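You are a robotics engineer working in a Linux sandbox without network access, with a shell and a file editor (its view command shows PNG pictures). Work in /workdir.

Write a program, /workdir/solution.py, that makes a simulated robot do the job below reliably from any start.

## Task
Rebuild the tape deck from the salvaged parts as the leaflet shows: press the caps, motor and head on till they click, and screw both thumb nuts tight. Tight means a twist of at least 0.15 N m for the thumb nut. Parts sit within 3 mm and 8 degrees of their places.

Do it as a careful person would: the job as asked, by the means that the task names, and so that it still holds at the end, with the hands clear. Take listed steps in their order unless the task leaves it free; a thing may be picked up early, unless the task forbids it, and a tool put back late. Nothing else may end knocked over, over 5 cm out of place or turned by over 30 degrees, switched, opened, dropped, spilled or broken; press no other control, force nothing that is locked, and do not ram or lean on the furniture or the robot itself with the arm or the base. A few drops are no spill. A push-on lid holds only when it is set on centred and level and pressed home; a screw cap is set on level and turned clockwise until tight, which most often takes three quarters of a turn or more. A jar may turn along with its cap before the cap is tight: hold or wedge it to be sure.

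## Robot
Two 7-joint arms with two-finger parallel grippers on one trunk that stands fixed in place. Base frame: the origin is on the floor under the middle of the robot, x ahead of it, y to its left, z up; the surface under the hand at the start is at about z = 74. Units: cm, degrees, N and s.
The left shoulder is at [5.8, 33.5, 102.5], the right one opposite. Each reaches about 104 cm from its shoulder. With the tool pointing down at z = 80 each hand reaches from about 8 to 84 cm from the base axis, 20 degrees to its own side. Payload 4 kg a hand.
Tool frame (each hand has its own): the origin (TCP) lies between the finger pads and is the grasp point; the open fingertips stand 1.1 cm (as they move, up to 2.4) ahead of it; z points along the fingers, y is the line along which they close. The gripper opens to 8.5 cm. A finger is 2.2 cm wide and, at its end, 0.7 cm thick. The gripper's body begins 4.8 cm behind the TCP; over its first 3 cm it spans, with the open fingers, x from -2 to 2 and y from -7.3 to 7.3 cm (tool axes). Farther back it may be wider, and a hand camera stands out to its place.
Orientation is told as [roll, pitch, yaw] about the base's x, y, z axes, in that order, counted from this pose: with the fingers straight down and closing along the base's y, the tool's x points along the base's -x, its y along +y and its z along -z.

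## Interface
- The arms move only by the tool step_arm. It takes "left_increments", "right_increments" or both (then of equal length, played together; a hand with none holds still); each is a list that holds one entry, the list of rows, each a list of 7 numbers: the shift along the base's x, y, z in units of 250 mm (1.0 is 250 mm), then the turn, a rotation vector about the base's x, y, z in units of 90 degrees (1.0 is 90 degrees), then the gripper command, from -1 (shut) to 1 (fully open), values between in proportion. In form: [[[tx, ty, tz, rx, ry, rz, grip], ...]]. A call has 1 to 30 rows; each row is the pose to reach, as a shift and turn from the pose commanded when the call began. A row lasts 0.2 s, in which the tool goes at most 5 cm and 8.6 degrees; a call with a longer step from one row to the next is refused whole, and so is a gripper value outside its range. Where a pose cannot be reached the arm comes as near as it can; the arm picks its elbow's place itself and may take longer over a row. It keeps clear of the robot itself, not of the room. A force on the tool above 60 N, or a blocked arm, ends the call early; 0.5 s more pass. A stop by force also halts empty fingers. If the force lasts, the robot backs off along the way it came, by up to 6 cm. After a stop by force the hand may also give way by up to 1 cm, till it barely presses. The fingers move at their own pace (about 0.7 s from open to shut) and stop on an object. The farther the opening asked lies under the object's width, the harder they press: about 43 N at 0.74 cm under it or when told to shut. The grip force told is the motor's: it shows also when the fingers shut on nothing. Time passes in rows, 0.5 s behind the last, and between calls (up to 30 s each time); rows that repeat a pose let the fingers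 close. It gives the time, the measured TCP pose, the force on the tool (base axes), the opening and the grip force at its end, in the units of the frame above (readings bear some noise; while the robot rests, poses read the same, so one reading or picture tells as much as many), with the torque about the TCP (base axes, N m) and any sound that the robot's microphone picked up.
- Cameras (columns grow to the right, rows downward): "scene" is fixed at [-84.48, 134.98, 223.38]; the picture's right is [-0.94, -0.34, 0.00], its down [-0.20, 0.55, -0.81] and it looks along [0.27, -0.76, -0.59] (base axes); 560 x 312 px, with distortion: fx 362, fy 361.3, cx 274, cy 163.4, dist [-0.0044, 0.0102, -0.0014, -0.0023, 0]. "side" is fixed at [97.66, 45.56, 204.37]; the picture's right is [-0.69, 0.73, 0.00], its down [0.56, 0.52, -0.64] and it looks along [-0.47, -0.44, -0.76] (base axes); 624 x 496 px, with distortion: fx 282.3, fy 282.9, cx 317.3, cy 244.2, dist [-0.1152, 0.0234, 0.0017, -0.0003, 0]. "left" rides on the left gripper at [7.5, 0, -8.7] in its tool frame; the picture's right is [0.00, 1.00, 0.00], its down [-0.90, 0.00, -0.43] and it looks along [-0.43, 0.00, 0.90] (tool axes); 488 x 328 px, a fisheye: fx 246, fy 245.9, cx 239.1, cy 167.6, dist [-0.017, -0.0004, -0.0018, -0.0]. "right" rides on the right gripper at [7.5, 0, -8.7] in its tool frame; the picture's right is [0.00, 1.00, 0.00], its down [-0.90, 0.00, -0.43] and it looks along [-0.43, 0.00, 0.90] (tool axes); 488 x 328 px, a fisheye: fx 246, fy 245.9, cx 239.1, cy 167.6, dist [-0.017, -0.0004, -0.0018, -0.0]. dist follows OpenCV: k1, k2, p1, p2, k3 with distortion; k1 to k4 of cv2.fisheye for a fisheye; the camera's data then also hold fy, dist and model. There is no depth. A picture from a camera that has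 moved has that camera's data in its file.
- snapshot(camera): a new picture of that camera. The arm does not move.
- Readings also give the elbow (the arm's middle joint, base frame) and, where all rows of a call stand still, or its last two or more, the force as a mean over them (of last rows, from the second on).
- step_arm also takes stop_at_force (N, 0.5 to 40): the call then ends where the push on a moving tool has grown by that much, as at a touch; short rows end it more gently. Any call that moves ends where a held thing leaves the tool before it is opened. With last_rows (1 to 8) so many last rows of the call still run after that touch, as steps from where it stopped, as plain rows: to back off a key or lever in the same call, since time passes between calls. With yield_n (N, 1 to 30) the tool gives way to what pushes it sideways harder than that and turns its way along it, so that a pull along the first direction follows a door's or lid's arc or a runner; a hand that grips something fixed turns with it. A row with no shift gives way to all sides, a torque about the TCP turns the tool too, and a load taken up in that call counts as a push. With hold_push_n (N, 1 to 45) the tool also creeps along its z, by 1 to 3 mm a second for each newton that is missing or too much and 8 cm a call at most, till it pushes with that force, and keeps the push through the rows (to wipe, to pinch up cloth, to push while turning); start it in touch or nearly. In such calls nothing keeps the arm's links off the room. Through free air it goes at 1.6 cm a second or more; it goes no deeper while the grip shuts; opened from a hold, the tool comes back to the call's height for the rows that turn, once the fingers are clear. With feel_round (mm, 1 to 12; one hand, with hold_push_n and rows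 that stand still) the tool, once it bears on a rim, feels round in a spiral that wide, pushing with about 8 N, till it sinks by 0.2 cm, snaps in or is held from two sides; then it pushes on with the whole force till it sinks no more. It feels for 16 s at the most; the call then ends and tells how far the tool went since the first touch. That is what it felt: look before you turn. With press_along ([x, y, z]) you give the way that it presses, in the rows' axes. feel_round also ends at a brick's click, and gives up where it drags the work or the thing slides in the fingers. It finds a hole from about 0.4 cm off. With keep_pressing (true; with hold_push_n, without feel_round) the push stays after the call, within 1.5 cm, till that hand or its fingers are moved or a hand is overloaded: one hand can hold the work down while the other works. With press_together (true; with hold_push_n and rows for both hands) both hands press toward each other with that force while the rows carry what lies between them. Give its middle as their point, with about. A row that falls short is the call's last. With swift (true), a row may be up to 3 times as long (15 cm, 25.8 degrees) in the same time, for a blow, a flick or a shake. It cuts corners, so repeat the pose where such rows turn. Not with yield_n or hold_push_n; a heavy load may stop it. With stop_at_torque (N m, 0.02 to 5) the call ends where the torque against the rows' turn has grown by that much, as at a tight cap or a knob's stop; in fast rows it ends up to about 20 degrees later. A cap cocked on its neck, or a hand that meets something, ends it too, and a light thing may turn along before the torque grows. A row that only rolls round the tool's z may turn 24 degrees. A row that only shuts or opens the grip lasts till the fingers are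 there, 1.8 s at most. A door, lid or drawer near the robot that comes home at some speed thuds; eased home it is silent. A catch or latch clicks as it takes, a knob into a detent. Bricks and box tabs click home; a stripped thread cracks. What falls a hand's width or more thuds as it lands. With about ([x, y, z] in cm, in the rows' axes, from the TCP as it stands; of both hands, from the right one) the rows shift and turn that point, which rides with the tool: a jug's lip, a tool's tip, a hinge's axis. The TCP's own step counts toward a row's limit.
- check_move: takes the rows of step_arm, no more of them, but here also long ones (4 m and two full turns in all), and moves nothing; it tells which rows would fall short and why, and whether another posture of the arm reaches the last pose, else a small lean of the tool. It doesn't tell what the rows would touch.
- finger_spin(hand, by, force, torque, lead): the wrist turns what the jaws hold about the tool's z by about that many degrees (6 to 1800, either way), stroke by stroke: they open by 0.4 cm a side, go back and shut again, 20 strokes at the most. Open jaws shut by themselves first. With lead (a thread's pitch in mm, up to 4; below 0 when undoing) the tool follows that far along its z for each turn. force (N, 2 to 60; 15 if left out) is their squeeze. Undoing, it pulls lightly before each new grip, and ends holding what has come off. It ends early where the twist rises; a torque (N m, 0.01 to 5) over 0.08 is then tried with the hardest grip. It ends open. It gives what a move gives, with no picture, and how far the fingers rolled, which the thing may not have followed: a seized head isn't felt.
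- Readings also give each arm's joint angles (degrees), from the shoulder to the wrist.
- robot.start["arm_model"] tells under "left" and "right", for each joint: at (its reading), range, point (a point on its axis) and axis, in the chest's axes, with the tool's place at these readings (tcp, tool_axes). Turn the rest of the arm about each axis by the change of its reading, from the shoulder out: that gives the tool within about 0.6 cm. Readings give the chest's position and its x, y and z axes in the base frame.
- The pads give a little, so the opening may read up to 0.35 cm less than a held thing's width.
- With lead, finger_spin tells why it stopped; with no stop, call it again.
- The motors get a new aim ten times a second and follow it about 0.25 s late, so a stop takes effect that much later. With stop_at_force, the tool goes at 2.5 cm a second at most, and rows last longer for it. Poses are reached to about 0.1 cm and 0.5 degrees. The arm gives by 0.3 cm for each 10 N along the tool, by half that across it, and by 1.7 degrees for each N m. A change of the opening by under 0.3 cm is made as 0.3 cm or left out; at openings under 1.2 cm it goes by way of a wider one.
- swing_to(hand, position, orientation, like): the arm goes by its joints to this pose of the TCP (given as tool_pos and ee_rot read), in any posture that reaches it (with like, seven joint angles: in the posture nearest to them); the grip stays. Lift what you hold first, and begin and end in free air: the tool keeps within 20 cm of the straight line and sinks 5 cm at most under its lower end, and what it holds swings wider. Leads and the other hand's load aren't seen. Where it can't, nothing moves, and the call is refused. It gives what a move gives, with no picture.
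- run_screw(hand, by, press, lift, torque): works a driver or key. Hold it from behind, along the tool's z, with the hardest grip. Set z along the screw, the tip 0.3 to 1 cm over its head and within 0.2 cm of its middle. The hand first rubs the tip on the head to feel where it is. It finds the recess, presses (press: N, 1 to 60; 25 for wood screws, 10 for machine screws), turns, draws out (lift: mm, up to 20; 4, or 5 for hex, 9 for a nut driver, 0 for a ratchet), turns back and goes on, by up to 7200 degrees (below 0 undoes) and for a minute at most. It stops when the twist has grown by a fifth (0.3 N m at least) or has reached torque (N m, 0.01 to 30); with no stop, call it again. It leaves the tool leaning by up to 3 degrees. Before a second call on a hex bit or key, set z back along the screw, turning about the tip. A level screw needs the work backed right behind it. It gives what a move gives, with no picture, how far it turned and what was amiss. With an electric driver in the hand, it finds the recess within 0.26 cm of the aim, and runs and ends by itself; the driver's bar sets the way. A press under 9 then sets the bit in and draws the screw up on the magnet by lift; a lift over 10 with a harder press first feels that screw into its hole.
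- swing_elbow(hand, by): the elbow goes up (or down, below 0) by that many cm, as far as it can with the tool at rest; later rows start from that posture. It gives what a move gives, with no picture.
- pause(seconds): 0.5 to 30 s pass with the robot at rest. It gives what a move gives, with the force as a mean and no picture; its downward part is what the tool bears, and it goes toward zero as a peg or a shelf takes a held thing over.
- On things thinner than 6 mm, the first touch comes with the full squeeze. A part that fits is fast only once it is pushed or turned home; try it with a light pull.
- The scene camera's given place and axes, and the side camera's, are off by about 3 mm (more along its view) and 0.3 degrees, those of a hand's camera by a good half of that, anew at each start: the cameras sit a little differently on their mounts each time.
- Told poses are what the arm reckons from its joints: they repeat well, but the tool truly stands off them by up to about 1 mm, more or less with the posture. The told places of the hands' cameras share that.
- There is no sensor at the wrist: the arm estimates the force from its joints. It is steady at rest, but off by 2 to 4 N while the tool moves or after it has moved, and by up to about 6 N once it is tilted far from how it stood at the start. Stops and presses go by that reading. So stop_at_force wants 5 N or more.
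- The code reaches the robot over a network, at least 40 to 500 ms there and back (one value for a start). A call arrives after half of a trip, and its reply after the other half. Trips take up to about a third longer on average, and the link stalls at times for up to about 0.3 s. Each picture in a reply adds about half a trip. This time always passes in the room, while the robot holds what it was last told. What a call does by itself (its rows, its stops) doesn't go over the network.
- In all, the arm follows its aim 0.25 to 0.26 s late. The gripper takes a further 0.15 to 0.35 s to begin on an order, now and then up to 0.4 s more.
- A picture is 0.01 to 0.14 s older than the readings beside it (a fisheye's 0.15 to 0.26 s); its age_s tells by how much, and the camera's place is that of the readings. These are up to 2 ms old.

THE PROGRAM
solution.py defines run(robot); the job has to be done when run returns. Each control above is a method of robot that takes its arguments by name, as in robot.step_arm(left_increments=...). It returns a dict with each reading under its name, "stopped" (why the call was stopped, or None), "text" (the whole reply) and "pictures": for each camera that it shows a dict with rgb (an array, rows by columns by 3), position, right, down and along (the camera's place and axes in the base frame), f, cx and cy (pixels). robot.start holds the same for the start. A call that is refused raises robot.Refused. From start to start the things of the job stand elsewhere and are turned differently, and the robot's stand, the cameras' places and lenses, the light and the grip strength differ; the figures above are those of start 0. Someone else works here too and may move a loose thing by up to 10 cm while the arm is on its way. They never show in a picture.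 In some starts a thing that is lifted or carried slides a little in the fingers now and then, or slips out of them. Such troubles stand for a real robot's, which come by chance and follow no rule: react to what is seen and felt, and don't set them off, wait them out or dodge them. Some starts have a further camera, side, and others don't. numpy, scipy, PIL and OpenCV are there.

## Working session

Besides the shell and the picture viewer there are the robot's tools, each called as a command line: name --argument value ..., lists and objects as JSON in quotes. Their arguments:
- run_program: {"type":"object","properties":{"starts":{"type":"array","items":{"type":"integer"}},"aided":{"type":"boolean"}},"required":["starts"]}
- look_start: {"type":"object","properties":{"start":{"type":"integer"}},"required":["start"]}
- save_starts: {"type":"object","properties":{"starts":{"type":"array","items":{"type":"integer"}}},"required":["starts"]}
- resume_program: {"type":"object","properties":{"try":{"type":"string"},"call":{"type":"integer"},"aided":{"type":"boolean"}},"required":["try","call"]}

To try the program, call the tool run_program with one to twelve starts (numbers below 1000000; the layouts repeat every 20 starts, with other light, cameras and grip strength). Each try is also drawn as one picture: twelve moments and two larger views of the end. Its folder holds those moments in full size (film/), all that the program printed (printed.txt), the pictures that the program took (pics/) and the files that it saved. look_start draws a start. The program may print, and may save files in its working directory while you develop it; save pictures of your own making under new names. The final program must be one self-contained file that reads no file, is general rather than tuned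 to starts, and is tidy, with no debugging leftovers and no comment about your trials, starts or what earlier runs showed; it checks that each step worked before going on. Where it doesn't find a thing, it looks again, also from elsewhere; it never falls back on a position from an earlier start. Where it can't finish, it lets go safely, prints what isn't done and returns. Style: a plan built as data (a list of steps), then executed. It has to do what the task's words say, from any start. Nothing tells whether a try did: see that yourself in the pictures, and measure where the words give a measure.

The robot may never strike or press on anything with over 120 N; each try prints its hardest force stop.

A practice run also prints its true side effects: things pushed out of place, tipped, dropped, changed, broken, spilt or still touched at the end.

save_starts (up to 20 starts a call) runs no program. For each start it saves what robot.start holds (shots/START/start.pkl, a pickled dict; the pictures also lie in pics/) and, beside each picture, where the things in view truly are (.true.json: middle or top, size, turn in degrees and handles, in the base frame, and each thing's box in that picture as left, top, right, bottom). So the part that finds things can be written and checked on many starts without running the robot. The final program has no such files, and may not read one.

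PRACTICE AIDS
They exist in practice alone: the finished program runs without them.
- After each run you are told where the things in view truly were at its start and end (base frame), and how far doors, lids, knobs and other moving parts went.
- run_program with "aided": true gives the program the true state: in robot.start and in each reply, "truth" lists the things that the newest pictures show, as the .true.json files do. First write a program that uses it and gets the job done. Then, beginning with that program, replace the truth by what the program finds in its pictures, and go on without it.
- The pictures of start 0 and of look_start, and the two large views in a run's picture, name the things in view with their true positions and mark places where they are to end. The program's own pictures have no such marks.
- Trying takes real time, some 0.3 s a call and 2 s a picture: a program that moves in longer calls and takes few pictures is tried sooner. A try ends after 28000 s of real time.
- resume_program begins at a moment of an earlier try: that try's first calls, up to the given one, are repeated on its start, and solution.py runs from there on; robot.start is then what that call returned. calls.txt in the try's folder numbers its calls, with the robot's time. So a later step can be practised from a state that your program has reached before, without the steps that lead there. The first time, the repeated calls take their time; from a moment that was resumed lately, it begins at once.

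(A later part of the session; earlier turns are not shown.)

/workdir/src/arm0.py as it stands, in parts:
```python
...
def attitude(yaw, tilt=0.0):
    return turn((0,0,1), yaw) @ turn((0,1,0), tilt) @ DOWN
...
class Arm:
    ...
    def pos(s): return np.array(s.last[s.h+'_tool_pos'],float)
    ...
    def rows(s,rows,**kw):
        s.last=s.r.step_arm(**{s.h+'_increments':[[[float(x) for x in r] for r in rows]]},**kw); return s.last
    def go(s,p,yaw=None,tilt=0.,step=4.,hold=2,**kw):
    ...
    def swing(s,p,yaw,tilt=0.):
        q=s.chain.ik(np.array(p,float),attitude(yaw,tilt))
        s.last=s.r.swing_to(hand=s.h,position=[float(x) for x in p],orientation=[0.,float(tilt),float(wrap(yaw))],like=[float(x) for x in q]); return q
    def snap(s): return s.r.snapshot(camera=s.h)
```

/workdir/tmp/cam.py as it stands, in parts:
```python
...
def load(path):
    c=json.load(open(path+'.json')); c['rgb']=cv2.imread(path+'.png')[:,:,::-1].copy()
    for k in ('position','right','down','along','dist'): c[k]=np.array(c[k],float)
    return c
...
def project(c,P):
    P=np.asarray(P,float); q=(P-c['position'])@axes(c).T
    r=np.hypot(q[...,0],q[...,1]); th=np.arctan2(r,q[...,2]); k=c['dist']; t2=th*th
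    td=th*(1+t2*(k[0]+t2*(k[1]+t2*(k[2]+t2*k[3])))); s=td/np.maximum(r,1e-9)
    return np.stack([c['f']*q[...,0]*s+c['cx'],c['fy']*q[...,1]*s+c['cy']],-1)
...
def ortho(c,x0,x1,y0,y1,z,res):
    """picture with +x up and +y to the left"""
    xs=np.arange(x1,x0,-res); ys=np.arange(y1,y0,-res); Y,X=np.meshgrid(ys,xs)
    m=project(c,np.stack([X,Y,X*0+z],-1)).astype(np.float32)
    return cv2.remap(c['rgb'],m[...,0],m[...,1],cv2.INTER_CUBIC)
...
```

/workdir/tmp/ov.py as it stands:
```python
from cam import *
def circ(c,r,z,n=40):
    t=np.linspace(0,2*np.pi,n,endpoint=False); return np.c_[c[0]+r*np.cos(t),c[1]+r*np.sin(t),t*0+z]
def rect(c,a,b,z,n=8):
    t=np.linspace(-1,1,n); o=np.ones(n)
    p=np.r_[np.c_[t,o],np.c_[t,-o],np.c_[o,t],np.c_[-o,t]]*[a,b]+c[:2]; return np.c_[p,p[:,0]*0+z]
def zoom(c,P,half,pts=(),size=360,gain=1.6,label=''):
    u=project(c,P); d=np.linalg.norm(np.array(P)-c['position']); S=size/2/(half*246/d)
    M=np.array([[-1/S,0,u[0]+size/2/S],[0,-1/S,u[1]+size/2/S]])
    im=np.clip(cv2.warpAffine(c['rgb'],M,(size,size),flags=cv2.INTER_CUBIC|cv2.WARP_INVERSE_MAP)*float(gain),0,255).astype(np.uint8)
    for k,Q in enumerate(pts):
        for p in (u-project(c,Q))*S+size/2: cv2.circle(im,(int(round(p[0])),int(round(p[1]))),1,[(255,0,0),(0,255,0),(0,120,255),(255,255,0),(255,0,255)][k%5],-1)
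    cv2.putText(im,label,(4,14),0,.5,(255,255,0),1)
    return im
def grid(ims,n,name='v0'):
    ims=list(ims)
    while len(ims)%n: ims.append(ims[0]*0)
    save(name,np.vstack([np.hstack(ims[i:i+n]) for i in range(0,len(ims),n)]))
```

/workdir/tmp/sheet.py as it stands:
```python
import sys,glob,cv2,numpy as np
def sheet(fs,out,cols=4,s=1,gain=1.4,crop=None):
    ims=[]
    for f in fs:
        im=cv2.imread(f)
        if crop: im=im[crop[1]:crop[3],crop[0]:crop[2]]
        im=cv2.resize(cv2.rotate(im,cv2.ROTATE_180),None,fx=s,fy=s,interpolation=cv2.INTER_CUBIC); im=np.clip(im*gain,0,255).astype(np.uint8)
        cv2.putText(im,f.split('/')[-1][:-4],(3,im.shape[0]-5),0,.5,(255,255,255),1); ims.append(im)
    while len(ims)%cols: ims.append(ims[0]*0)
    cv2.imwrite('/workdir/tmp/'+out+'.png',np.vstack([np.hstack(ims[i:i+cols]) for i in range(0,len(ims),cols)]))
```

View /workdir/tmp/v0.png

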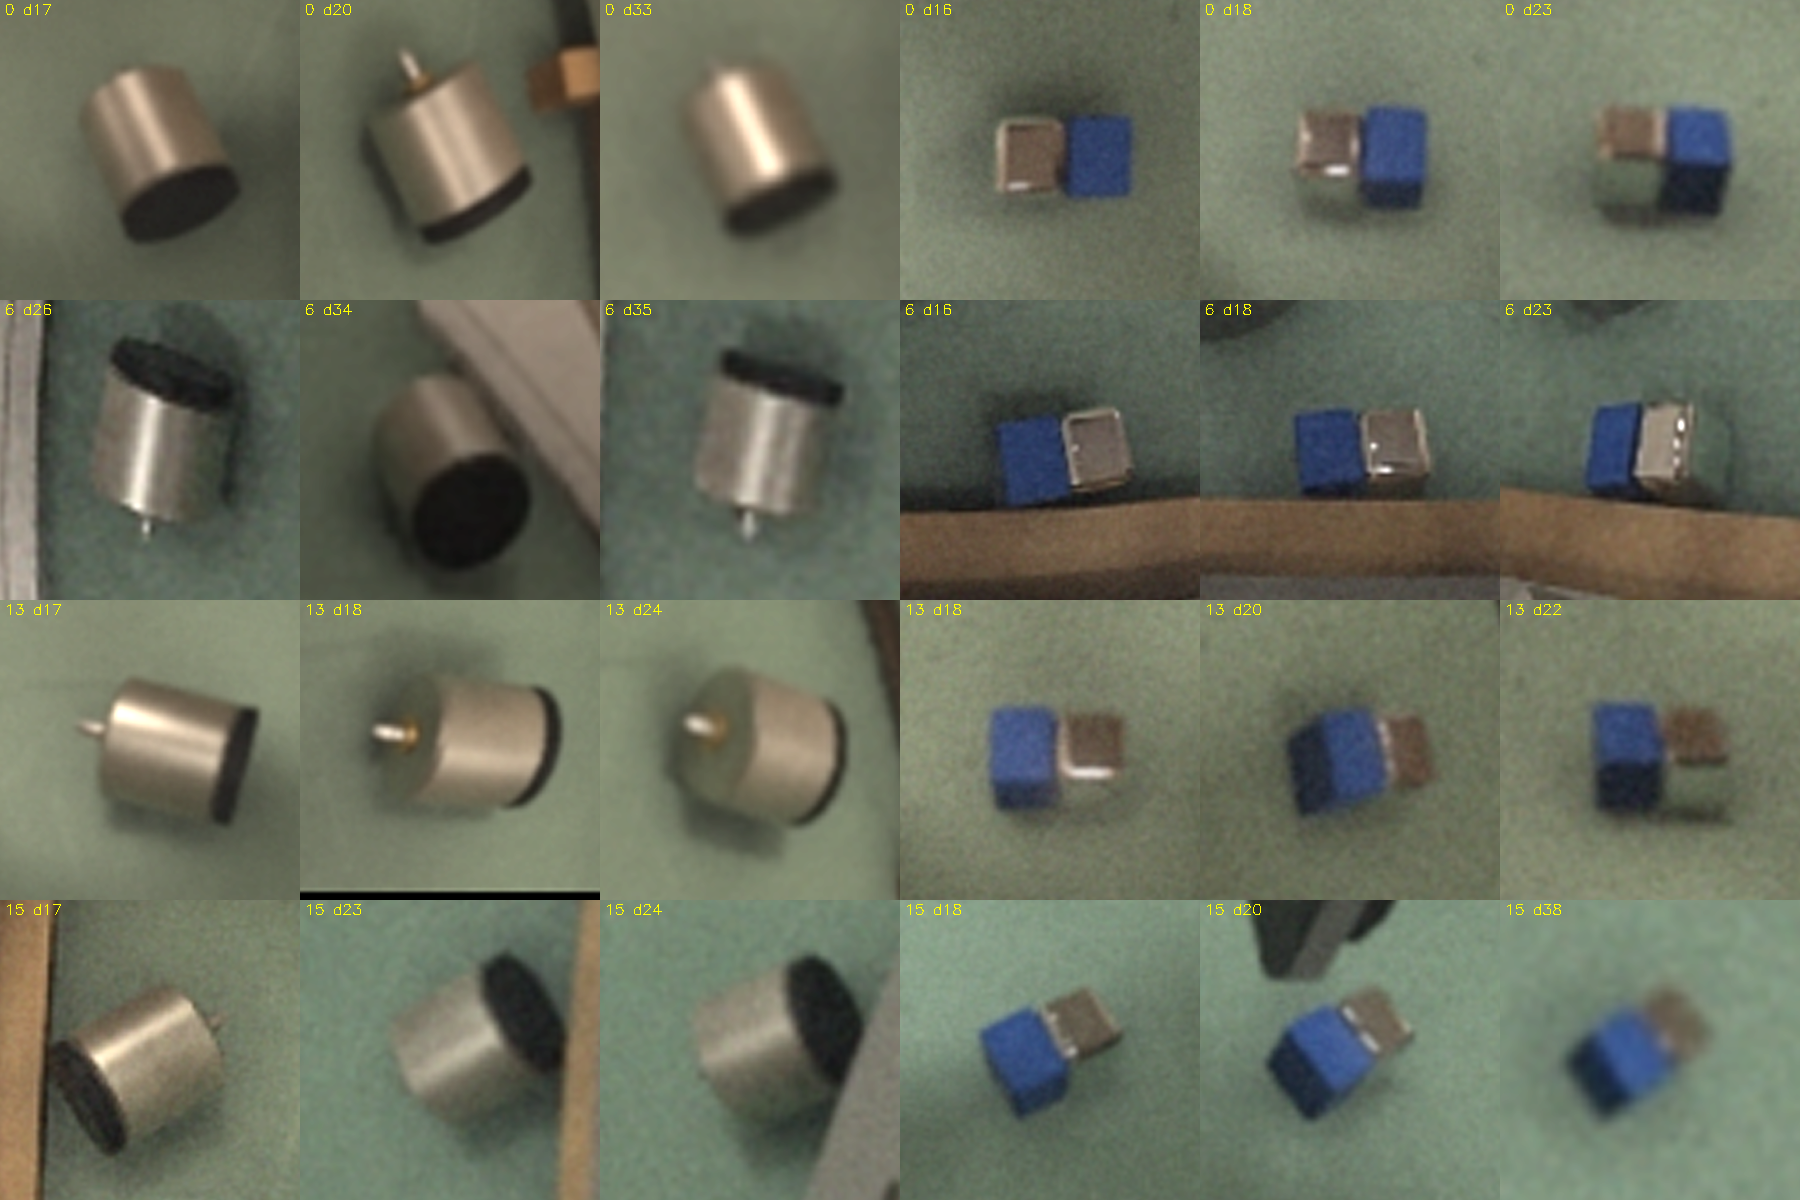

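```bash
cd /workdir && cat > src/e1.py <<'E'

def gw(w): return float(np.clip(w/8.5*2-1,-1,1))
def show(a,tag):
    L=a.last; print(tag,np.round(a.pos,2),'F',np.round(L[a.h+'_force'],1),'M',np.round(L[a.h+'_moment'],2),'w',L[a.h+'_width'],'g',L[a.h+'_grip_force'],'t',L['t'],L['stopped'], {k:v for k,v in L.items() if 'sound' in k})
def grip(a,w):
    a.grip=gw(w); a.rows([[0,0,0,0,0,0,a.grip]]*2)
def down(a,z,f=6,dz=.25):
    n=max(1,int(np.ceil((a.pos[2]-z)/dz))); d=z-a.pos[2]; n=min(n,28)
    a.rows([[0,0,d*k/n/25,0,0,0,a.grip] for k in list(range(1,n+1))+[n]],stop_at_force=f)
def run(robot):
    A={h:Arm(robot,h) for h in ('left','right')}
    for h,s in (('left',1),('right',-1)): A[h].swing([40,s*45,108],s*90)
    a=A['right']; C=np.array([52.02,.15]); Z=76.65
    a.go([50,-50,85],-90)
    for w in (0,2,3.5,5.4,7,8.5):
        grip(a,w); a.go([50,-50,77.5]); down(a,74.5,6,.12); show(a,f'touch {w}')
        if w==0: print(a.last['text']); print([k for k in a.last])
        a.go([50,-50,79])
    def carry(name,xy,w,tip,pin,base,off,yaw=-90):
        grip(a,w+1.6); a.go([*a.pos[:2],88]); a.go([*xy,88],-90); a.go([*xy,80]); a.snap()
        ext=2.4-(5.7-np.sqrt(5.7**2-(w/2-.6)**2)); z=74+tip+ext
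        a.go([*xy,z],step=1.5); grip(a,0); show(a,name+' held'); a.snap(); a.go([*xy,z+10],step=2); a.snap()
        P=C+pin; zf=z-74+Z+base
        for o in off:
            a.go([*(P+o),z+10],yaw); a.go([*(P+o),zf+5],yaw); a.go([*(P+o),zf+4.8-base],yaw); a.snap(); down(a,a.pos[2]-3,8,.12);
            if not a.last['stopped']: down(a,zf-.4,8,.12)
            show(a,f'{name} off {o} above {a.pos[2]-zf:.2f}')
            if o!=off[-1]: a.go([*a.pos[:2],z+10],step=1.5)
        return zf
    def release(w):
        grip(a,w+1.2); a.go([*a.pos[:2],88],step=2); a.snap()
    carry('fly',(61.1,-41.6),4.8,.2,(5.5,-10),0,[(.3,0),(.2,0),(.1,0),(0,.2),(0,0)],0); release(4.8)
    carry('pinch',(53.5,-17.6),1.9,.6,(.45,-9.85),0,[(.3,0),(.2,0),(.1,0),(0,.2),(0,0)],0); release(1.9)
    carry('ldrum',(43.9,-23.5),5.4,.3,(4.4,.5),0,[(0,0)]); release(5.4)
    carry('udrum',(36,1),5.4,.3,(4.4,.5),1.8,[(0,0)]); release(5.4)
    zf=carry('dcap',(37.3,-15.9),2.2,.25,(4.4,.5),3.4,[(0,0)])
    for f in (10,20,30,40):
        down(a,a.pos[2]-2,f,.1); show(a,f'press {f} {a.pos[2]-zf:.2f}'); print(a.last['text'][-200:])
    release(2.2)
    zf=carry('nut',(61.5,-20.6),2.6,.3,(-4,-11.9),3.9,[(0,0)])
    for k in range(3):
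        a.last=robot.finger_spin(hand='right',by=720,lead=1.0,torque=.2,force=15); show(a,f'spin {a.pos[2]-zf:.2f}'); print(a.last['text']); a.snap()
    release(2.6)
E
cat src/arm0.py src/e1.py > solution.py; python3 -c "
import json
print([ (t['name'],t['centre']) for t in json.load(open('shots/16/pics/000_right.true.json'))] if isinstance(json.load(open('shots/16/pics/000_right.true.json')),list) else json.load(open('shots/16/pics/000_right.true.json')))"
```

```text
{'time_s': 0.0, 'things': [{'name': 'reel table', 'centre': [55.4, 27.1, 75.1], 'size': [5.0, 5.0, 2.2], 'yaw': 171.0, 'tilt': 0, 'foot_top_z': [74.0, 76.2], 'box': [417, 159, 433, 179]}, {'name': 'idler gear', 'centre': [43.1, 39.4, 75.0], 'size': [3.4, 3.4, 2.0], 'yaw': -92.0, 'tilt': 0, 'foot_top_z': [74.0, 76.0], 'box': [459, 119, 471, 135]}, {'name': 'guide roller', 'centre': [33.1, -7.2, 75.2], 'size': [1.5, 1.5, 2.4], 'yaw': -47.0, 'tilt': 0, 'foot_top_z': [74.0, 76.4], 'box': [305, 51, 317, 60]}, {'name': 'reel table', 'centre': [36.9, 19.8, 75.1], 'size': [5.0, 5.0, 2.2], 'yaw': -82.0, 'tilt': 0, 'foot_top_z': [74.0, 76.2], 'box': [409, 78, 432, 107]}, {'name': 'idler gear', 'centre': [66.0, 12.5, 75.0], 'size': [3.4, 3.4, 2.0], 'yaw': -149.0, 'tilt': 0, 'foot_top_z': [74.0, 76.0], 'box': [363, 201, 378, 216]}, {'name': 'guide roller', 'centre': [47.9, -30.6, 75.2], 'size': [1.5, 1.5, 2.4], 'yaw': 158.0, 'tilt': 0, 'foot_top_z': [74.0, 76.4], 'box': [173, 130, 185, 142]}, {'name': 'cam gear', 'centre': [51.4, 35.6, 75.0], 'size': [4.6, 4.6, 2.1], 'yaw': 39.0, 'tilt': 0, 'foot_top_z': [74.0, 76.1], 'box': [443, 146, 456, 165]}, {'name': 'capstan flywheel', 'centre': [61.1, -41.6, 75.1], 'size': [4.8, 4.8, 2.2], 'yaw': 124.0, 'tilt': 0, 'foot_top_z': [74.0, 76.2], 'box': [127, 182, 150, 204]}, {'name':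 'pinch roller', 'centre': [53.5, -17.6, 75.0], 'size': [1.9, 1.9, 2.1], 'yaw': -49.0, 'tilt': 0, 'foot_top_z': [74.0, 76.1], 'box': [244, 156, 254, 170]}, {'name': 'lower drum', 'centre': [43.9, -23.5, 74.9], 'size': [5.4, 5.4, 1.8], 'yaw': -108.0, 'tilt': 0, 'foot_top_z': [74.0, 75.8], 'box': [201, 98, 233, 130]}, {'name': 'upper drum', 'centre': [35.6, 1.1, 74.8], 'size': [5.4, 5.4, 1.6], 'yaw': -23.0, 'tilt': 0, 'foot_top_z': [74.0, 75.6], 'box': [334, 57, 367, 90]}, {'name': 'cross brace', 'centre': [62.5, 29.0, 75.8], 'size': [26.0, 2.0, 0.8], 'yaw': -90.0, 'tilt': 0, 'foot_top_z': [75.4, 76.2], 'box': [387, 190, 455, 204]}, {'name': 'loading motor', 'centre': [33.9, 12.6, 75.2], 'size': [2.5, 2.5, 3.6], 'yaw': 85.0, 'tilt': 90, 'foot_top_z': [74.0, 76.5], 'box': [390, 65, 410, 83]}, {'name': 'audio head', 'centre': [67.5, -5.0, 74.8], 'size': [1.6, 1.6, 2.6], 'yaw': 96.0, 'tilt': 90, 'foot_top_z': [74.0, 75.6], 'box': [297, 214, 309, 225]}, {'name': 'drum cap', 'centre': [37.3, -15.9, 74.7], 'size': [2.2, 2.2, 1.4], 'yaw': 133.0, 'tilt': 0, 'foot_top_z': [74.0, 75.4], 'box': [253, 70, 267, 83]}, {'name': 'reel cap', 'centre': [47.9, 27.1, 74.6], 'size': [1.6, 1.6, 1.3], 'yaw': -170.0, 'tilt': 0, 'foot_top_z': [74.0, 75.3], 'box': [430, 138, 438, 147]}]}
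```

```bash
cd /workdir && sed -i 's/(36,1),5.4/(35.6,1.1),5.4/' src/e1.py && cat src/arm0.py src/e1.py > solution.py
```

```text
(no output)
```

run_program --starts '[16]'

```text
start 16: the program ran to its end; ended at 503 s after 197 calls; force stops 0; side effects: none; picture: runs/009_start16/film.png
truly, at the start (base frame, cm): reel table middle [55.4, 27.1, 75.1], turned 171.0 degrees; idler gear middle [43.1, 39.4, 75.0], turned -92.0 degrees; guide roller middle [33.1, -7.2, 75.2], turned -47.0 degrees; reel table middle [36.9, 19.8, 75.1], turned -82.0 degrees; idler gear middle [66.0, 12.5, 75.0], turned -149.0 degrees; guide roller middle [47.9, -30.6, 75.2], turned 158.0 degrees; cam gear middle [51.4, 35.6, 75.0], turned 39.0 degrees; capstan flywheel middle [61.1, -41.6, 75.1], turned 124.0 degrees; pinch roller middle [53.5, -17.6, 75.0], turned -49.0 degrees; lower drum middle [43.9, -23.5, 74.9], turned -108.0 degrees; upper drum middle [35.6, 1.1, 74.8], turned -23.0 degrees; cross brace middle [62.5, 29.0, 75.8], turned -90.0 degrees; loading motor middle [33.9, 12.6, 75.2], turned 85.0 degrees; audio head middle [67.5, -5.0, 74.8], turned 96.0 degrees; drum cap middle [37.3, -15.9, 74.7], turned 133.0 degrees; reel cap middle [47.9, 27.1, 74.6], turned -170.0 degrees
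truly, at the end (base frame, cm): reel table middle [55.4, 27.1, 75.1], turned 171.0 degrees; idler gear middle [43.1, 39.4, 75.0], turned -92.0 degrees; guide roller middle [33.1, -7.2, 75.2], turned -47.0 degrees; reel table middle [36.9, 19.8, 75.1], turned -82.0 degrees; idler gear middle [66.0, 12.5, 75.0], turned -149.0 degrees; guide roller middle [47.9, -30.6, 75.2], turned 158.0 degrees; cam gear middle [51.4, 35.6, 75.0], turned 39.0 degrees; capstan flywheel middle [57.6, -9.9, 77.7], turned -143.0 degrees; pinch roller middle [52.5, -9.7, 77.6], turned 39.0 degrees; lower drum middle [56.4, 0.5, 77.5], turned -110.0 degrees; upper drum middle [56.4, 0.6, 79.2], turned -24.0 degrees; cross brace middle [62.5, 29.0, 75.8], turned -90.0 degrees; loading motor middle [33.9, 12.6, 75.2], turned 85.0 degrees; audio head middle [67.5, -5.0, 74.8], turned 96.0 degrees; drum cap middle [35.7, -6.4, 74.7], turned 131.0 degrees; reel cap middle [47.9, 27.1, 74.6], turned -170.0 degrees
0.1 t 380.4 None {}
t: 380.4
left_tool_pos: [40.04, 45.0, 108.03]
left_ee_rot: [-0.1, 0.2, 90.0]
left_force: [0.2, -0.1, -1.0]
left_mean force: [0.21, -0.06, -0.99]
left_moment: [0.02, 0.06, 0.01]
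left_width: 8.52
left_grip_force: 0.1
left_joint angles: [-21.5, 7.0, -1.9, 92.6, 0.0, 80.4, 109.6]
left_elbow: [10.57, 35.41, 144.2]
right_tool_pos: [48.0, -11.73, 82.65]
right_ee_rot: [0.2, 0.3, 89.4]
right_force: [-0.7, -1.5, 0.2]
right_mean force: [-0.81, -1.41, 0.31]
right_moment: [0.13, -0.11, 0.05]
right_width: 3.6
right_grip_force: 0.1
right_joint angles: [46.2, 39.3, 30.1, 99.6, -25.0, 48.2, -95.3]
right_elbow: [25.11, -14.0, 134.81]
chest position: [-0.0, -0.0, 102.47]
chest axes: [[1.0, 0.0, 0.0], [0.0, 1.0, 0.0], [0.0, 0.0, 1.0]]
fingers rolled: 720.0
strokes: 5
spin -0.69 [ 47.99 -11.74  82.52] F [ 2.7 -1.8  0.1] M [ 0.24  0.31 -0.13] w 3.55 g 0.1 t 440.1 None {}
t: 440.1
left_tool_pos: [40.04, 45.01, 108.03]
left_ee_rot: [-0.1, 0.2, 90.0]
left_force: [0.8, 0.3, -0.4]
left_mean force: [0.78, 0.23, -0.48]
left_moment: [0.05, -0.03, 0.08]
left_width: 8.52
left_grip_force: 0.0
left_joint angles: [-21.5, 7.0, -1.9, 92.6, 0.0, 80.4, 109.6]
left_elbow: [10.57, 35.41, 144.2]
right_tool_pos: [47.99, -11.74, 82.52]
right_ee_rot: [1.0, 0.6, 89.0]
right_force: [2.7, -1.8, 0.1]
right_mean force: [2.75, -1.83, 0.1]
right_moment: [0.24, 0.31, -0.13]
right_width: 3.55
right_grip_force: 0.1
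right_joint angles: [44.5, 39.4, 27.5, 98.7, -22.7, 48.8, -97.8]
right_elbow: [25.7, -14.61, 134.78]
chest position: [-0.0, -0.0, 102.47]
chest axes: [[1.0, 0.0, 0.0], [0.0, 1.0, 0.0], [0.0, 0.0, 1.0]]
fingers rolled: 720.0
strokes: 6
spin -0.82 [ 47.99 -11.76  82.39] F [ 0.3 -1.2 -0.3] M [ 0.25 -0.01 -0.05] w 3.55 g 0.0 t 499.6 None {}
t: 499.6
left_tool_pos: [40.04, 45.0, 108.03]
left_ee_rot: [-0.1, 0.2, 90.0]
left_force: [0.6, 0.1, 0.3]
left_mean force: [0.56, 0.2, 0.31]
left_moment: [-0.02, -0.17, 0.16]
left_width: 8.52
left_grip_force: 0.1
left_joint angles: [-21.5, 7.0, -1.9, 92.6, 0.0, 80.4, 109.6]
left_elbow: [10.57, 35.41, 144.2]
right_tool_pos: [47.99, -11.76, 82.39]
right_ee_rot: [0.9, 0.7, 88.5]
right_force: [0.3, -1.2, -0.3]
right_mean force: [0.26, -1.3, -0.41]
right_moment: [0.25, -0.01, -0.05]
right_width: 3.55
right_grip_force: 0.0
right_joint angles: [45.9, 39.9, 29.8, 98.9, -24.7, 49.0, -96.6]
right_elbow: [25.41, -13.91, 134.5]
chest position: [-0.0, -0.0, 102.47]
chest axes: [[1.0, 0.0, 0.0], [0.0, 1.0, 0.0], [0.0, 0.0, 1.0]]
fingers rolled: 720.0
strokes: 6
```

```bash
cd /workdir && grep -v '^\(left_\|right_\|chest\|t:\)' runs/009_start16/printed.txt | cut -c1-260 | head -90; ls runs/009_start16/pics | grep png | tr '\n' ' '; head -30 runs/009_start16/calls.txt
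```

```text
touch 0 [ 50.01 -50.08  76.39] F [ 0.6 -0.7  2. ] M [ 0.02 -0.01  0.02] w 0.0 g 25.7 t 17.2 stopped in row 12 (right hand): the force on the tool changed by as much as was asked; the commanded pose now lies on the row's line, as far along as the tool got {}
right joints allow a turn about the tool's z of: [340.0, -120.0]
stopped in row 12 (right hand): the force on the tool changed by as much as was asked; the commanded pose now lies on the row's line, as far along as the tool got
['stopped', 'text', 't', 'left_tool_pos', 'left_ee_rot', 'left_force', 'left_moment', 'left_width', 'left_grip_force', 'left_joint angles', 'left_elbow', 'right_tool_pos', 'right_ee_rot', 'right_force', 'right_moment', 'right_width', 'right_grip_force', 'right
touch 2 [ 50.02 -50.    76.42] F [ 1.7 -0.6  1.9] M [ 0.04  0.02 -0.02] w 1.99 g 0.1 t 24.3 stopped in row 14 (right hand): the force on the tool changed by as much as was asked; the commanded pose now lies on the row's line, as far along as the tool got {}
touch 3.5 [ 50.03 -49.99  76.3 ] F [ 0.3 -0.6  1.1] M [ 0.05 -0.05  0.1 ] w 3.48 g 0.1 t 31.6 stopped in row 14 (right hand): the force on the tool changed by as much as was asked; the commanded pose now lies on the row's line, as far along as the tool got {}
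touch 5.4 [ 50.05 -50.03  76.04] F [ 0.8  0.1 -0.5] M [-0.03  0.01  0.02] w 5.4 g 0.0 t 39.5 stopped in row 17 (right hand): the force on the tool changed by as much as was asked; the commanded pose now lies on the row's line, as far along as the tool got {}
touch 7 [ 50.   -50.01  75.61] F [1.2 0.8 2.5] M [-0.14  0.03  0.01] w 7.0 g 0.4 t 47.9 stopped in row 20 (right hand): the force on the tool changed by as much as was asked; the commanded pose now lies on the row's line, as far along as the tool got {}
touch 8.5 [ 50.09 -49.99  75.09] F [ 1.5 -0.4  3.1] M [0.1  0.19 0.03] w 8.47 g 0.5 t 57.3 stopped in row 24 (right hand): the force on the tool changed by as much as was asked; the commanded pose now lies on the row's line, as far along as the tool got {}
fly held [ 61.11 -41.56  76.37] F [-0.6 -1.4 -0.9] M [ 0.28 -0.18 -0.02] w 4.8 g 40.5 t 68.8 None {}
fly off (0.3, 0) above 3.02 [57.83 -9.85 81.98] F [ 2.8 -1.9  0.1] M [0.14 0.4  0.01] w 4.8 g 40.7 t 81.7 stopped in row 20 (right hand): the force on the tool changed by as much as was asked; the commanded pose now lies on the row's line, as far along as the 
fly off (0.2, 0) above 2.99 [57.74 -9.85 81.95] F [ 0.9 -1.1  2.4] M [ 0.04  0.02 -0.09] w 4.8 g 40.5 t 91.7 stopped in row 20 (right hand): the force on the tool changed by as much as was asked; the commanded pose now lies on the row's line, as far along as t
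fly off (0.1, 0) above 0.04 [57.57 -9.91 79.  ] F [ 0.7 -2.8  0.3] M [0.16 0.07 0.02] w 4.75 g 39.3 t 107.2 stopped in row 19 (right hand): the force on the tool changed by as much as was asked; the commanded pose now lies on the row's line, as far along as th
fly off (0, 0.2) above 3.04 [57.55 -9.62 82.  ] F [ 1.5 -0.7  1. ] M [0.05 0.04 0.13] w 4.75 g 39.3 t 117.7 stopped in row 20 (right hand): the force on the tool changed by as much as was asked; the commanded pose now lies on the row's line, as far along as th
fly off (0, 0) above 0.05 [57.55 -9.91 79.01] F [ 0.7 -0.8  2.3] M [0.03 0.08 0.05] w 4.75 g 39.3 t 133.6 stopped in row 20 (right hand): the force on the tool changed by as much as was asked; the commanded pose now lies on the row's line, as far along as the 
pinch held [ 53.45 -17.57  76.97] F [ 0.  -1.6  0.1] M [ 0.21 -0.17  0.11] w 1.88 g 40.4 t 148.4 None {}
pinch off (0.3, 0) above 2.22 [52.82 -9.61 81.86] F [ 0.7 -0.9  1.7] M [ 0.05  0.06 -0.13] w 1.88 g 40.9 t 163.1 stopped in row 26 (right hand): the force on the tool changed by as much as was asked; the commanded pose now lies on the row's line, as far along 
pinch off (0.2, 0) above 2.19 [52.69 -9.73 81.83] F [0.8 0.9 1.6] M [-0.21  0.07  0.1 ] w 1.88 g 41.1 t 174.5 stopped in row 26 (right hand): the force on the tool changed by as much as was asked; the commanded pose now lies on the row's line, as far along as 
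pinch off (0.1, 0) above -0.06 [52.57 -9.76 79.58] F [ 0.2 -0.2  3.4] M [0.03 0.02 0.01] w 1.88 g 40.7 t 190.3 stopped in row 19 (right hand): the force on the tool changed by as much as was asked; the commanded pose now lies on the row's line, as far along as
pinch off (0, 0.2) above 2.23 [52.48 -9.52 81.87] F [ 0.8 -0.5 -0.4] M [-0.03  0.09 -0.06] w 1.88 g 41.2 t 201.9 stopped in row 26 (right hand): the force on the tool changed by as much as was asked; the commanded pose now lies on the row's line, as far along 
pinch off (0, 0) above -0.06 [52.5  -9.73 79.58] F [-0.3 -1.7  7.5] M [ 0.07  0.04 -0.02] w 1.88 g 40.1 t 218.0 None {}
ldrum held [ 43.89 -23.5   76.34] F [ 2.6 -1.   0.9] M [0.18 0.24 0.01] w 5.28 g 40.6 t 233.8 None {}
ldrum off (0, 0) above 4.09 [56.42  0.55 83.04] F [ 0.8 -1.7 -0.3] M [ 0.23 -0.12 -0.02] w 5.28 g 40.4 t 243.5 stopped in row 9 (right hand): the force on the tool changed by as much as was asked; the commanded pose now lies on the row's line, as far along as 
udrum held [35.62  1.09 76.36] F [ 1.7 -1.6  0.3] M [0.23 0.2  0.02] w 5.35 g 41.1 t 257.0 None {}
udrum off (0, 0) above 2.38 [56.4   0.58 83.13] F [-0.1 -2.2 -1.2] M [ 0.18 -0.06  0.02] w 5.35 g 40.6 t 266.8 stopped in row 10 (right hand): the force on the tool changed by as much as was asked; the commanded pose now lies on the row's line, as far along as
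dcap held [ 37.34 -15.9   76.67] F [ 0.6 -1.5  0.8] M [ 0.25  0.02 -0.08] w 0.0 g 33.3 t 280.4 None {}
dcap off (0, 0) above 0.71 [56.5   0.64 83.39] F [ 1.4 -1.3  1.7] M [ 0.04  0.   -0.02] w 0.0 g 33.5 t 290.4 stopped in row 10 (right hand): the force on the tool changed by as much as was asked; the commanded pose now lies on the row's line, as far along as t
press 10 0.71 [56.5   0.65 83.39] F [ 1.6 -1.2  1.2] M [ 0.07  0.11 -0.01] w 0.0 g 33.2 t 292.5 stopped in row 8 (right hand): the force on the tool changed by as much as was asked; the commanded pose now lies on the row's line, as far along as the tool got {}
.0], [0.0, 1.0, 0.0], [0.0, 0.0, 1.0]]
stopped in row 8 (right hand): the force on the tool changed by as much as was asked; the commanded pose now lies on the row's line, as far along as the tool got
press 20 0.71 [56.5   0.65 83.39] F [ 0.8 -0.9  1.3] M [0.02 0.18 0.  ] w 0.0 g 33.8 t 296.0 stopped in row 14 (right hand): the force on the tool changed by as much as was asked; the commanded pose now lies on the row's line, as far along as the tool got {}
0], [0.0, 1.0, 0.0], [0.0, 0.0, 1.0]]
stopped in row 14 (right hand): the force on the tool changed by as much as was asked; the commanded pose now lies on the row's line, as far along as the tool got
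press 30 0.71 [56.5   0.65 83.39] F [ 0.8 -0.6  0.9] M [-0.05  0.11  0.07] w 0.0 g 33.5 t 300.6 stopped in row 20 (right hand): the force on the tool changed by as much as was asked; the commanded pose now lies on the row's line, as far along as the tool got {
0], [0.0, 1.0, 0.0], [0.0, 0.0, 1.0]]
stopped in row 20 (right hand): the force on the tool changed by as much as was asked; the commanded pose now lies on the row's line, as far along as the tool got
press 40 0.70 [56.49  0.65 83.38] F [-8.6 -7.5 30.1] M [-0.25  0.39  0.08] w 0.0 g 33.4 t 305.5 None {}
35.3, -17.9, 128.71]
right joints allow a turn about the tool's z of: [260.0, -150.0]
nut held [ 61.48 -20.58  76.75] F [ 2.  -0.1 -0.8] M [0.   0.14 0.12] w 2.44 g 40.6 t 319.4 None {}
nut off (0, 0) above -0.52 [ 48.02 -11.66  82.69] F [1.3 1.2 1.8] M [ 0.02  0.14 -0.02] w 2.35 g 40.8 t 331.0 stopped in row 19 (right hand): the force on the tool changed by as much as was asked; the commanded pose now lies on the row's line, as far along as 
spin -0.56 [ 48.   -11.73  82.65] F [-0.7 -1.5  0.2] M [ 0.13 -0.11  0.05] w 3.6 g 0.1 t 380.4 None {}
fingers rolled: 720.0
strokes: 5
spin -0.69 [ 47.99 -11.74  82.52] F [ 2.7 -1.8  0.1] M [ 0.24  0.31 -0.13] w 3.55 g 0.1 t 440.1 None {}
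fingers rolled: 720.0
strokes: 6
spin -0.82 [ 47.99 -11.76  82.39] F [ 0.3 -1.2 -0.3] M [ 0.25 -0.01 -0.05] w 3.55 g 0.0 t 499.6 None {}
fingers rolled: 720.0
strokes: 6
000_left.png 000_right.png 000_scene.png 000_side.png 041_right.png 045_right.png 047_right.png 052_right.png 060_right.png 067_right.png 076_right.png 083_right.png 090_right.png 096_right.png 099_right.png 101_right.png 106_right.png 113_right.png 120_right.png 129_right.png 136_right.png 142_right.png 147_right.png 151_right.png 153_right.png 157_right.png 162_right.png 167_right.png 170_right.png 173_right.png 177_right.png 181_right.png 187_right.png 190_right.png 192_right.png 197_right.png 206_right.png 211_right.png 214_right.png 217_right.png 221_right.png 225_right.png 228_right.png 231_right.png 234_right.png 1 4.0 s swing_to
2 8.0 s swing_to
3 10.4 s step_arm
4 12.6 s step_arm
5 14.0 s step_arm
6 17.2 s step_arm
7 18.4 s step_arm
8 19.8 s step_arm
9 21.0 s step_arm
10 24.3 s step_arm
11 25.6 s step_arm
12 27.0 s step_arm
13 28.2 s step_arm
14 31.6 s step_arm
15 32.8 s step_arm
16 34.3 s step_arm
17 35.5 s step_arm
18 39.5 s step_arm
19 40.7 s step_arm
20 42.1 s step_arm
21 43.3 s step_arm
22 47.9 s step_arm
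23 49.2 s step_arm
24 50.6 s step_arm
25 51.8 s step_arm
26 57.3 s step_arm
27 58.5 s step_arm
28 60.1 s step_arm
29 61.7 s step_arm
30 63.7 s step_arm
```

```bash
cd /workdir/tmp && python3 -c "
from sheet import *
d='../runs/009_start16/pics/'
sheet([d+f'{n:03d}_right.png' for n in (41,45,47,52,99,101,147,153,157,187,190,206,211,214,217,221,225,228,231,234)],'v0',4,1,1.5)"
```

```text
(no output)
```

View /workdir/tmp/v0.png

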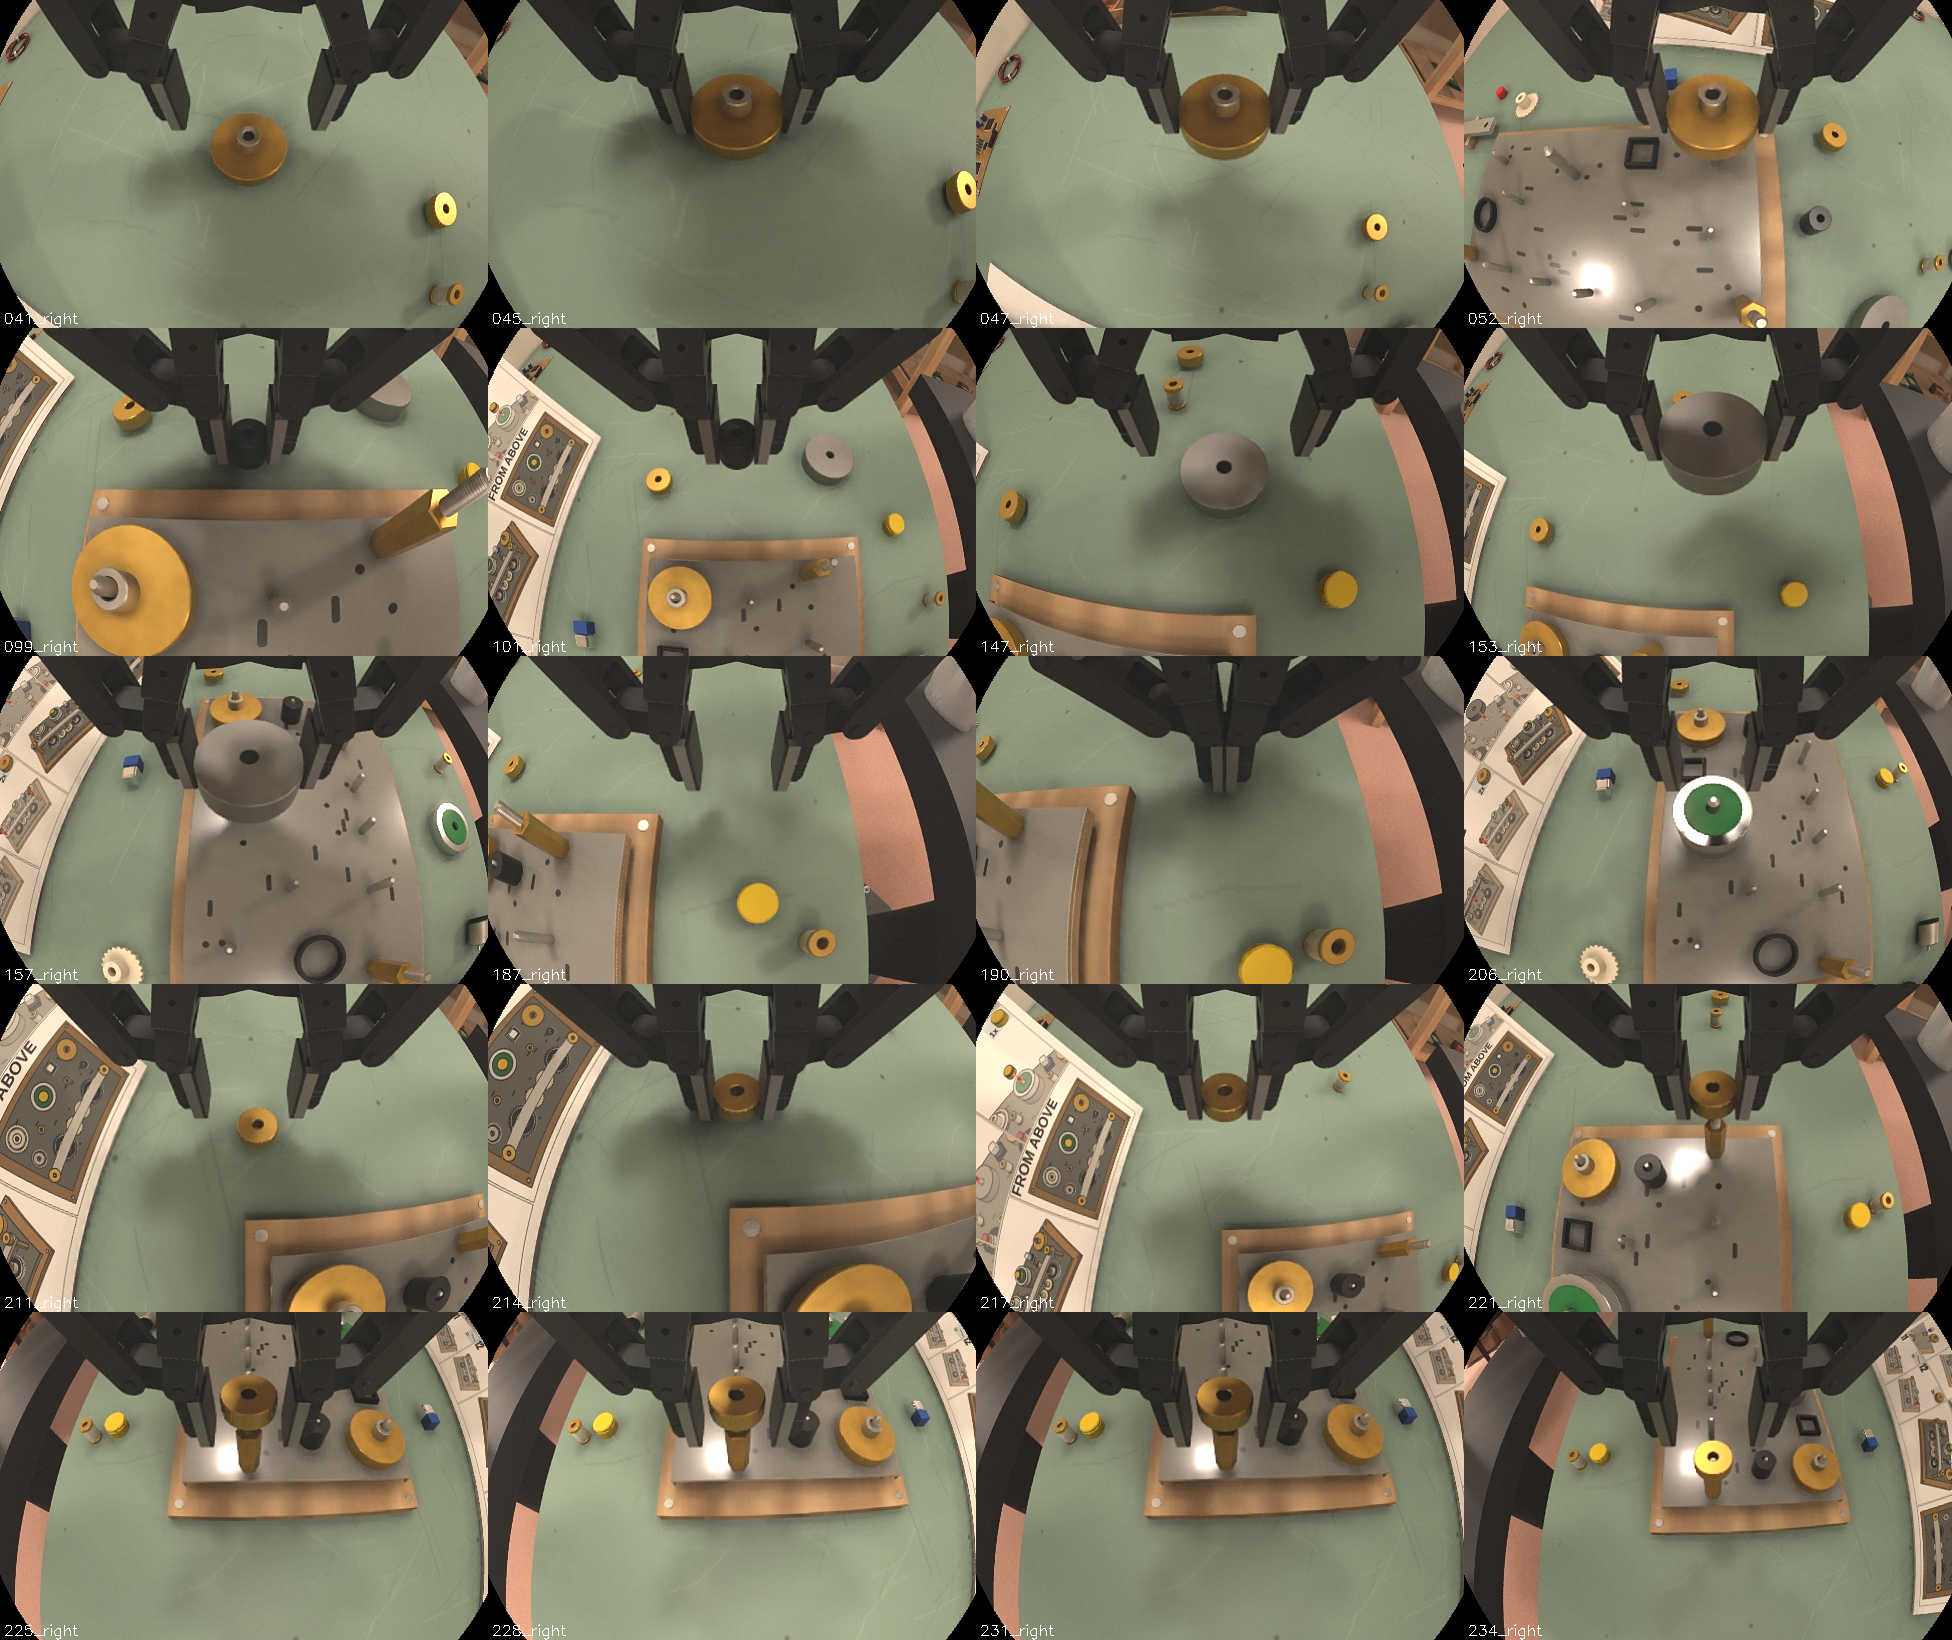

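```bash
cd /workdir
cat > src/e0.py <<'E'

def gw(w): return float(np.clip(w/8.5*2-1,-1,1))
def extra(L): return [l for l in L['text'].split('\n') if not l.startswith(('left_','right_','chest','t:','stopped in row')) and 'joints allow' not in l]
def show(a,tag):
    L=a.last; print(tag,np.round(a.pos,2),'F',np.round(L[a.h+'_force'],1),'M',np.round(L[a.h+'_moment'],2),'w',L[a.h+'_width'],'t',L['t'],(L['stopped'] or '')[:60],extra(L))
def grip(a,w):
    a.grip=gw(w); a.rows([[0,0,0,0,0,0,a.grip]]*2)
def down(a,z,f=6,dz=.25,**kw):
    n=max(1,int(np.ceil((a.pos[2]-z)/dz))); d=z-a.pos[2]; n=min(n,28)
    a.rows([[0,0,d*k/n/25,0,0,0,a.grip] for k in list(range(1,n+1))+[n]],stop_at_force=f,**kw)
def ext(w): return 2.42-(5.7-np.sqrt(5.7**2-(w/2-.6)**2))
def still(a,n,**kw): a.rows([[0,0,0,0,0,0,a.grip]]*n,**kw)
E
cat > src/e2.py <<'E'
def run(robot):
    A={h:Arm(robot,h) for h in ('left','right')}
    for h,s in (('left',1),('right',-1)): A[h].swing([40,s*45,108],s*90)
    Z=76.62
    def where(name,xy):
        T=[t for t in a.snap()['truth'] if t['name']==name]
        if not T: return np.array(xy)
        p=np.array(min(T,key=lambda t:np.hypot(*(np.array(t['centre'][:2])-xy)))['centre'][:2])
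        return p if np.hypot(*(p-xy))<11 and not (abs(p-C)<[8.5,13]).all() else np.array(xy)
    def pick(name,xy,w,tip,yaw,z0=74):
        grip(a,w+1.6); a.go([*a.pos[:2],88]); a.go([*xy,88],yaw); a.go([*xy,82]); xy=where(name,xy); a.go([*xy,82])
        z=z0+tip+ext(w); a.go([*xy,z],step=1.5); grip(a,0); show(a,name+' held'); a.go([*xy,88],step=2); a.snap(); return z-z0
    def put(name,h,pin,top,base,yaw,f=12):
        P=C+pin; a.go([*P,88],yaw); a.go([*P,Z+h+top+.5],yaw,step=2); a.snap(); zf=Z+h+base
        down(a,zf-.6,f,.2); show(a,f'{name} above {a.pos[2]-zf:.2f}')
        if a.pos[2]>Z+h+top-.25:
            still(a,3,hold_push_n=10,feel_round=4); show(a,f'{name} felt {a.pos[2]-zf:.2f}')
            down(a,zf-.6,f,.2); show(a,f'{name} above {a.pos[2]-zf:.2f}')
        return zf
    def press(zf):
        for f in (20,30,40):
            down(a,a.pos[2]-2,f,.1); show(a,f'press {f} {a.pos[2]-zf:.2f}')
            if extra(a.last): break
        a.snap()
    def release(w):
        grip(a,w+1.); a.go([*a.pos[:2],88],step=2); a.snap()
    def stand(name,xy,az,w,L,spot,yaw2):
        grip(a,w+1.6); a.go([*a.pos[:2],88]); a.go([*xy,88],az); a.go([*xy,84],az,-30); a.snap()
        R=attitude(az,-30); c=np.array([*xy,74+w/2]); d=ext(w)-.5*w/2 if w<2 else ext(w)-.6
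        a.go(c-R[:,2]*(d+3),az,-30);a.go(c-R[:,2]*d,az,-30,step=1); grip(a,0); show(a,name+' held'); a.snap()
        a.go(a.pos+[0,0,10],az,-30); R=attitude(yaw2,60); c=np.array([*spot,74+L/2]); a.go(c-R[:,2]*d+[0,0,10],yaw2,60); a.snap()
        a.go(c-R[:,2]*d+[0,0,1],yaw2,60,step=2); down(a,a.pos[2]-1.6,6,.12); show(a,f'{name} stood {a.pos[2]-(c-R[:,2]*d)[2]:.2f} {a.q}'); a.snap()
        grip(a,w+1.5); a.go(a.pos-R[:,2]*4,yaw2,60,step=1.5); a.snap(); a.go([*a.pos[:2],88],yaw2,60); a.go([*spot,88],yaw2,0)
    a=A['left']; C=np.array([52.0,.1])
    h=pick('idler gear',(43.1,39.4),1.5,.8,90); put('idler',h,(-4,1.8),2.1,0,90); release(1.5)
    h=pick('reel table',(55.4,27.1),2.2,1.,90); put('reel',h,(-4,6.2),3.15,0,90); release(2.2)
    h=pick('reel cap',(47.9,27.1),1.6,.2,90); zf=put('rcap',h,(-4,6.2),3.15,2.2,90); press(zf); release(1.6)
    a.go([33.9,12.6,88],90); a.go([33.9,12.6,82],90); a.snap()
    stand('motor',(33.9,12.6),float(MAZ),2.5,3.6,(50,28),0)
    h=pick('loading motor',(50,28),2.5,1.2,0); zf=put('motor',h,(0,10.6),.7,0,0); press(zf); release(2.5)
    h=pick('cross brace',(62.5,29),2.,-.3,90,75.4); put('brace',h,(-4,0),5.9,3.9,90); release(2.)
    a.go([40,45,108],90)
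    a=A['right']; C=np.array([52.02,.12])
    h=pick('lower drum',(43.9,-23.5),5.4,.3,-90); put('ld',h,(4.4,.5),4.45,0,-90,20); release(5.4)
    h=pick('upper drum',(35.6,1.1),5.4,.3,-90); put('ud',h,(4.4,.5),4.45,1.8,-90,20); release(5.4)
    h=pick('drum cap',(37.3,-15.9),2.2,.2,0); zf=put('dcap',h,(4.4,.5),4.45,3.4,-90); press(zf); release(2.2)
    h=pick('thumb nut',(61.5,-20.6),2.5,.3,-90); zf=put('nut',h,(-4,-11.9),5.9,4.7,-90,8)
    for k in range(4):
        a.last=robot.finger_spin(hand='right',by=1080,lead=1.0,torque=.2,force=15); show(a,f'spin {a.pos[2]-zf:.2f}'); a.snap()
        if a.last['stopped']: break
    release(2.6)
E
cd tmp; cat > v.py <<'E'
from ov import *
import pickle
# direction of the part's axis against the told yaw
for s,P in ((0,(66.7,40.2,75.2)),(6,(79.2,9.4,75.2)),(13,(44.5,35.5,75.2)),(15,(64,-.7,75.2)),(0,(44.6,-8.7,74.8)),(6,(63.6,-16,74.8)),(13,(24.9,-12.5,74.8)),(15,(36.2,-40.4,74.8))):
    log,T=pickle.load(open(f'../runs/008_start{s}/log.pkl','rb')); P=np.array(P); L=[]
    for tag,h,r,c in log:
        c={k:(np.array(v,float) if k in('position','right','down','along','dist') else v) for k,v in c.items()}
        u=project(c,P); d=P-c['position']
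        if 30<u[0]<450 and 20<u[1]<200 or (190<u[0]<290 and 20<u[1]<290): L.append((np.hypot(*d[:2])/-d[2],len(L),c))
    c=min(L)[2]; im=ortho(c,P[0]-3,P[0]+3,P[1]-3,P[1]+3,P[2],.025)[:240,:240].copy()
    t=[t for t in T if np.allclose(t['centre'],P)][0]; cv2.putText(im,str(t['yaw']),(4,14),0,.5,(255,255,0),1)
    globals().setdefault('ims',[]).append(im)
grid(ims,4)
E
python3 v.py
```

```text
(no output)
```

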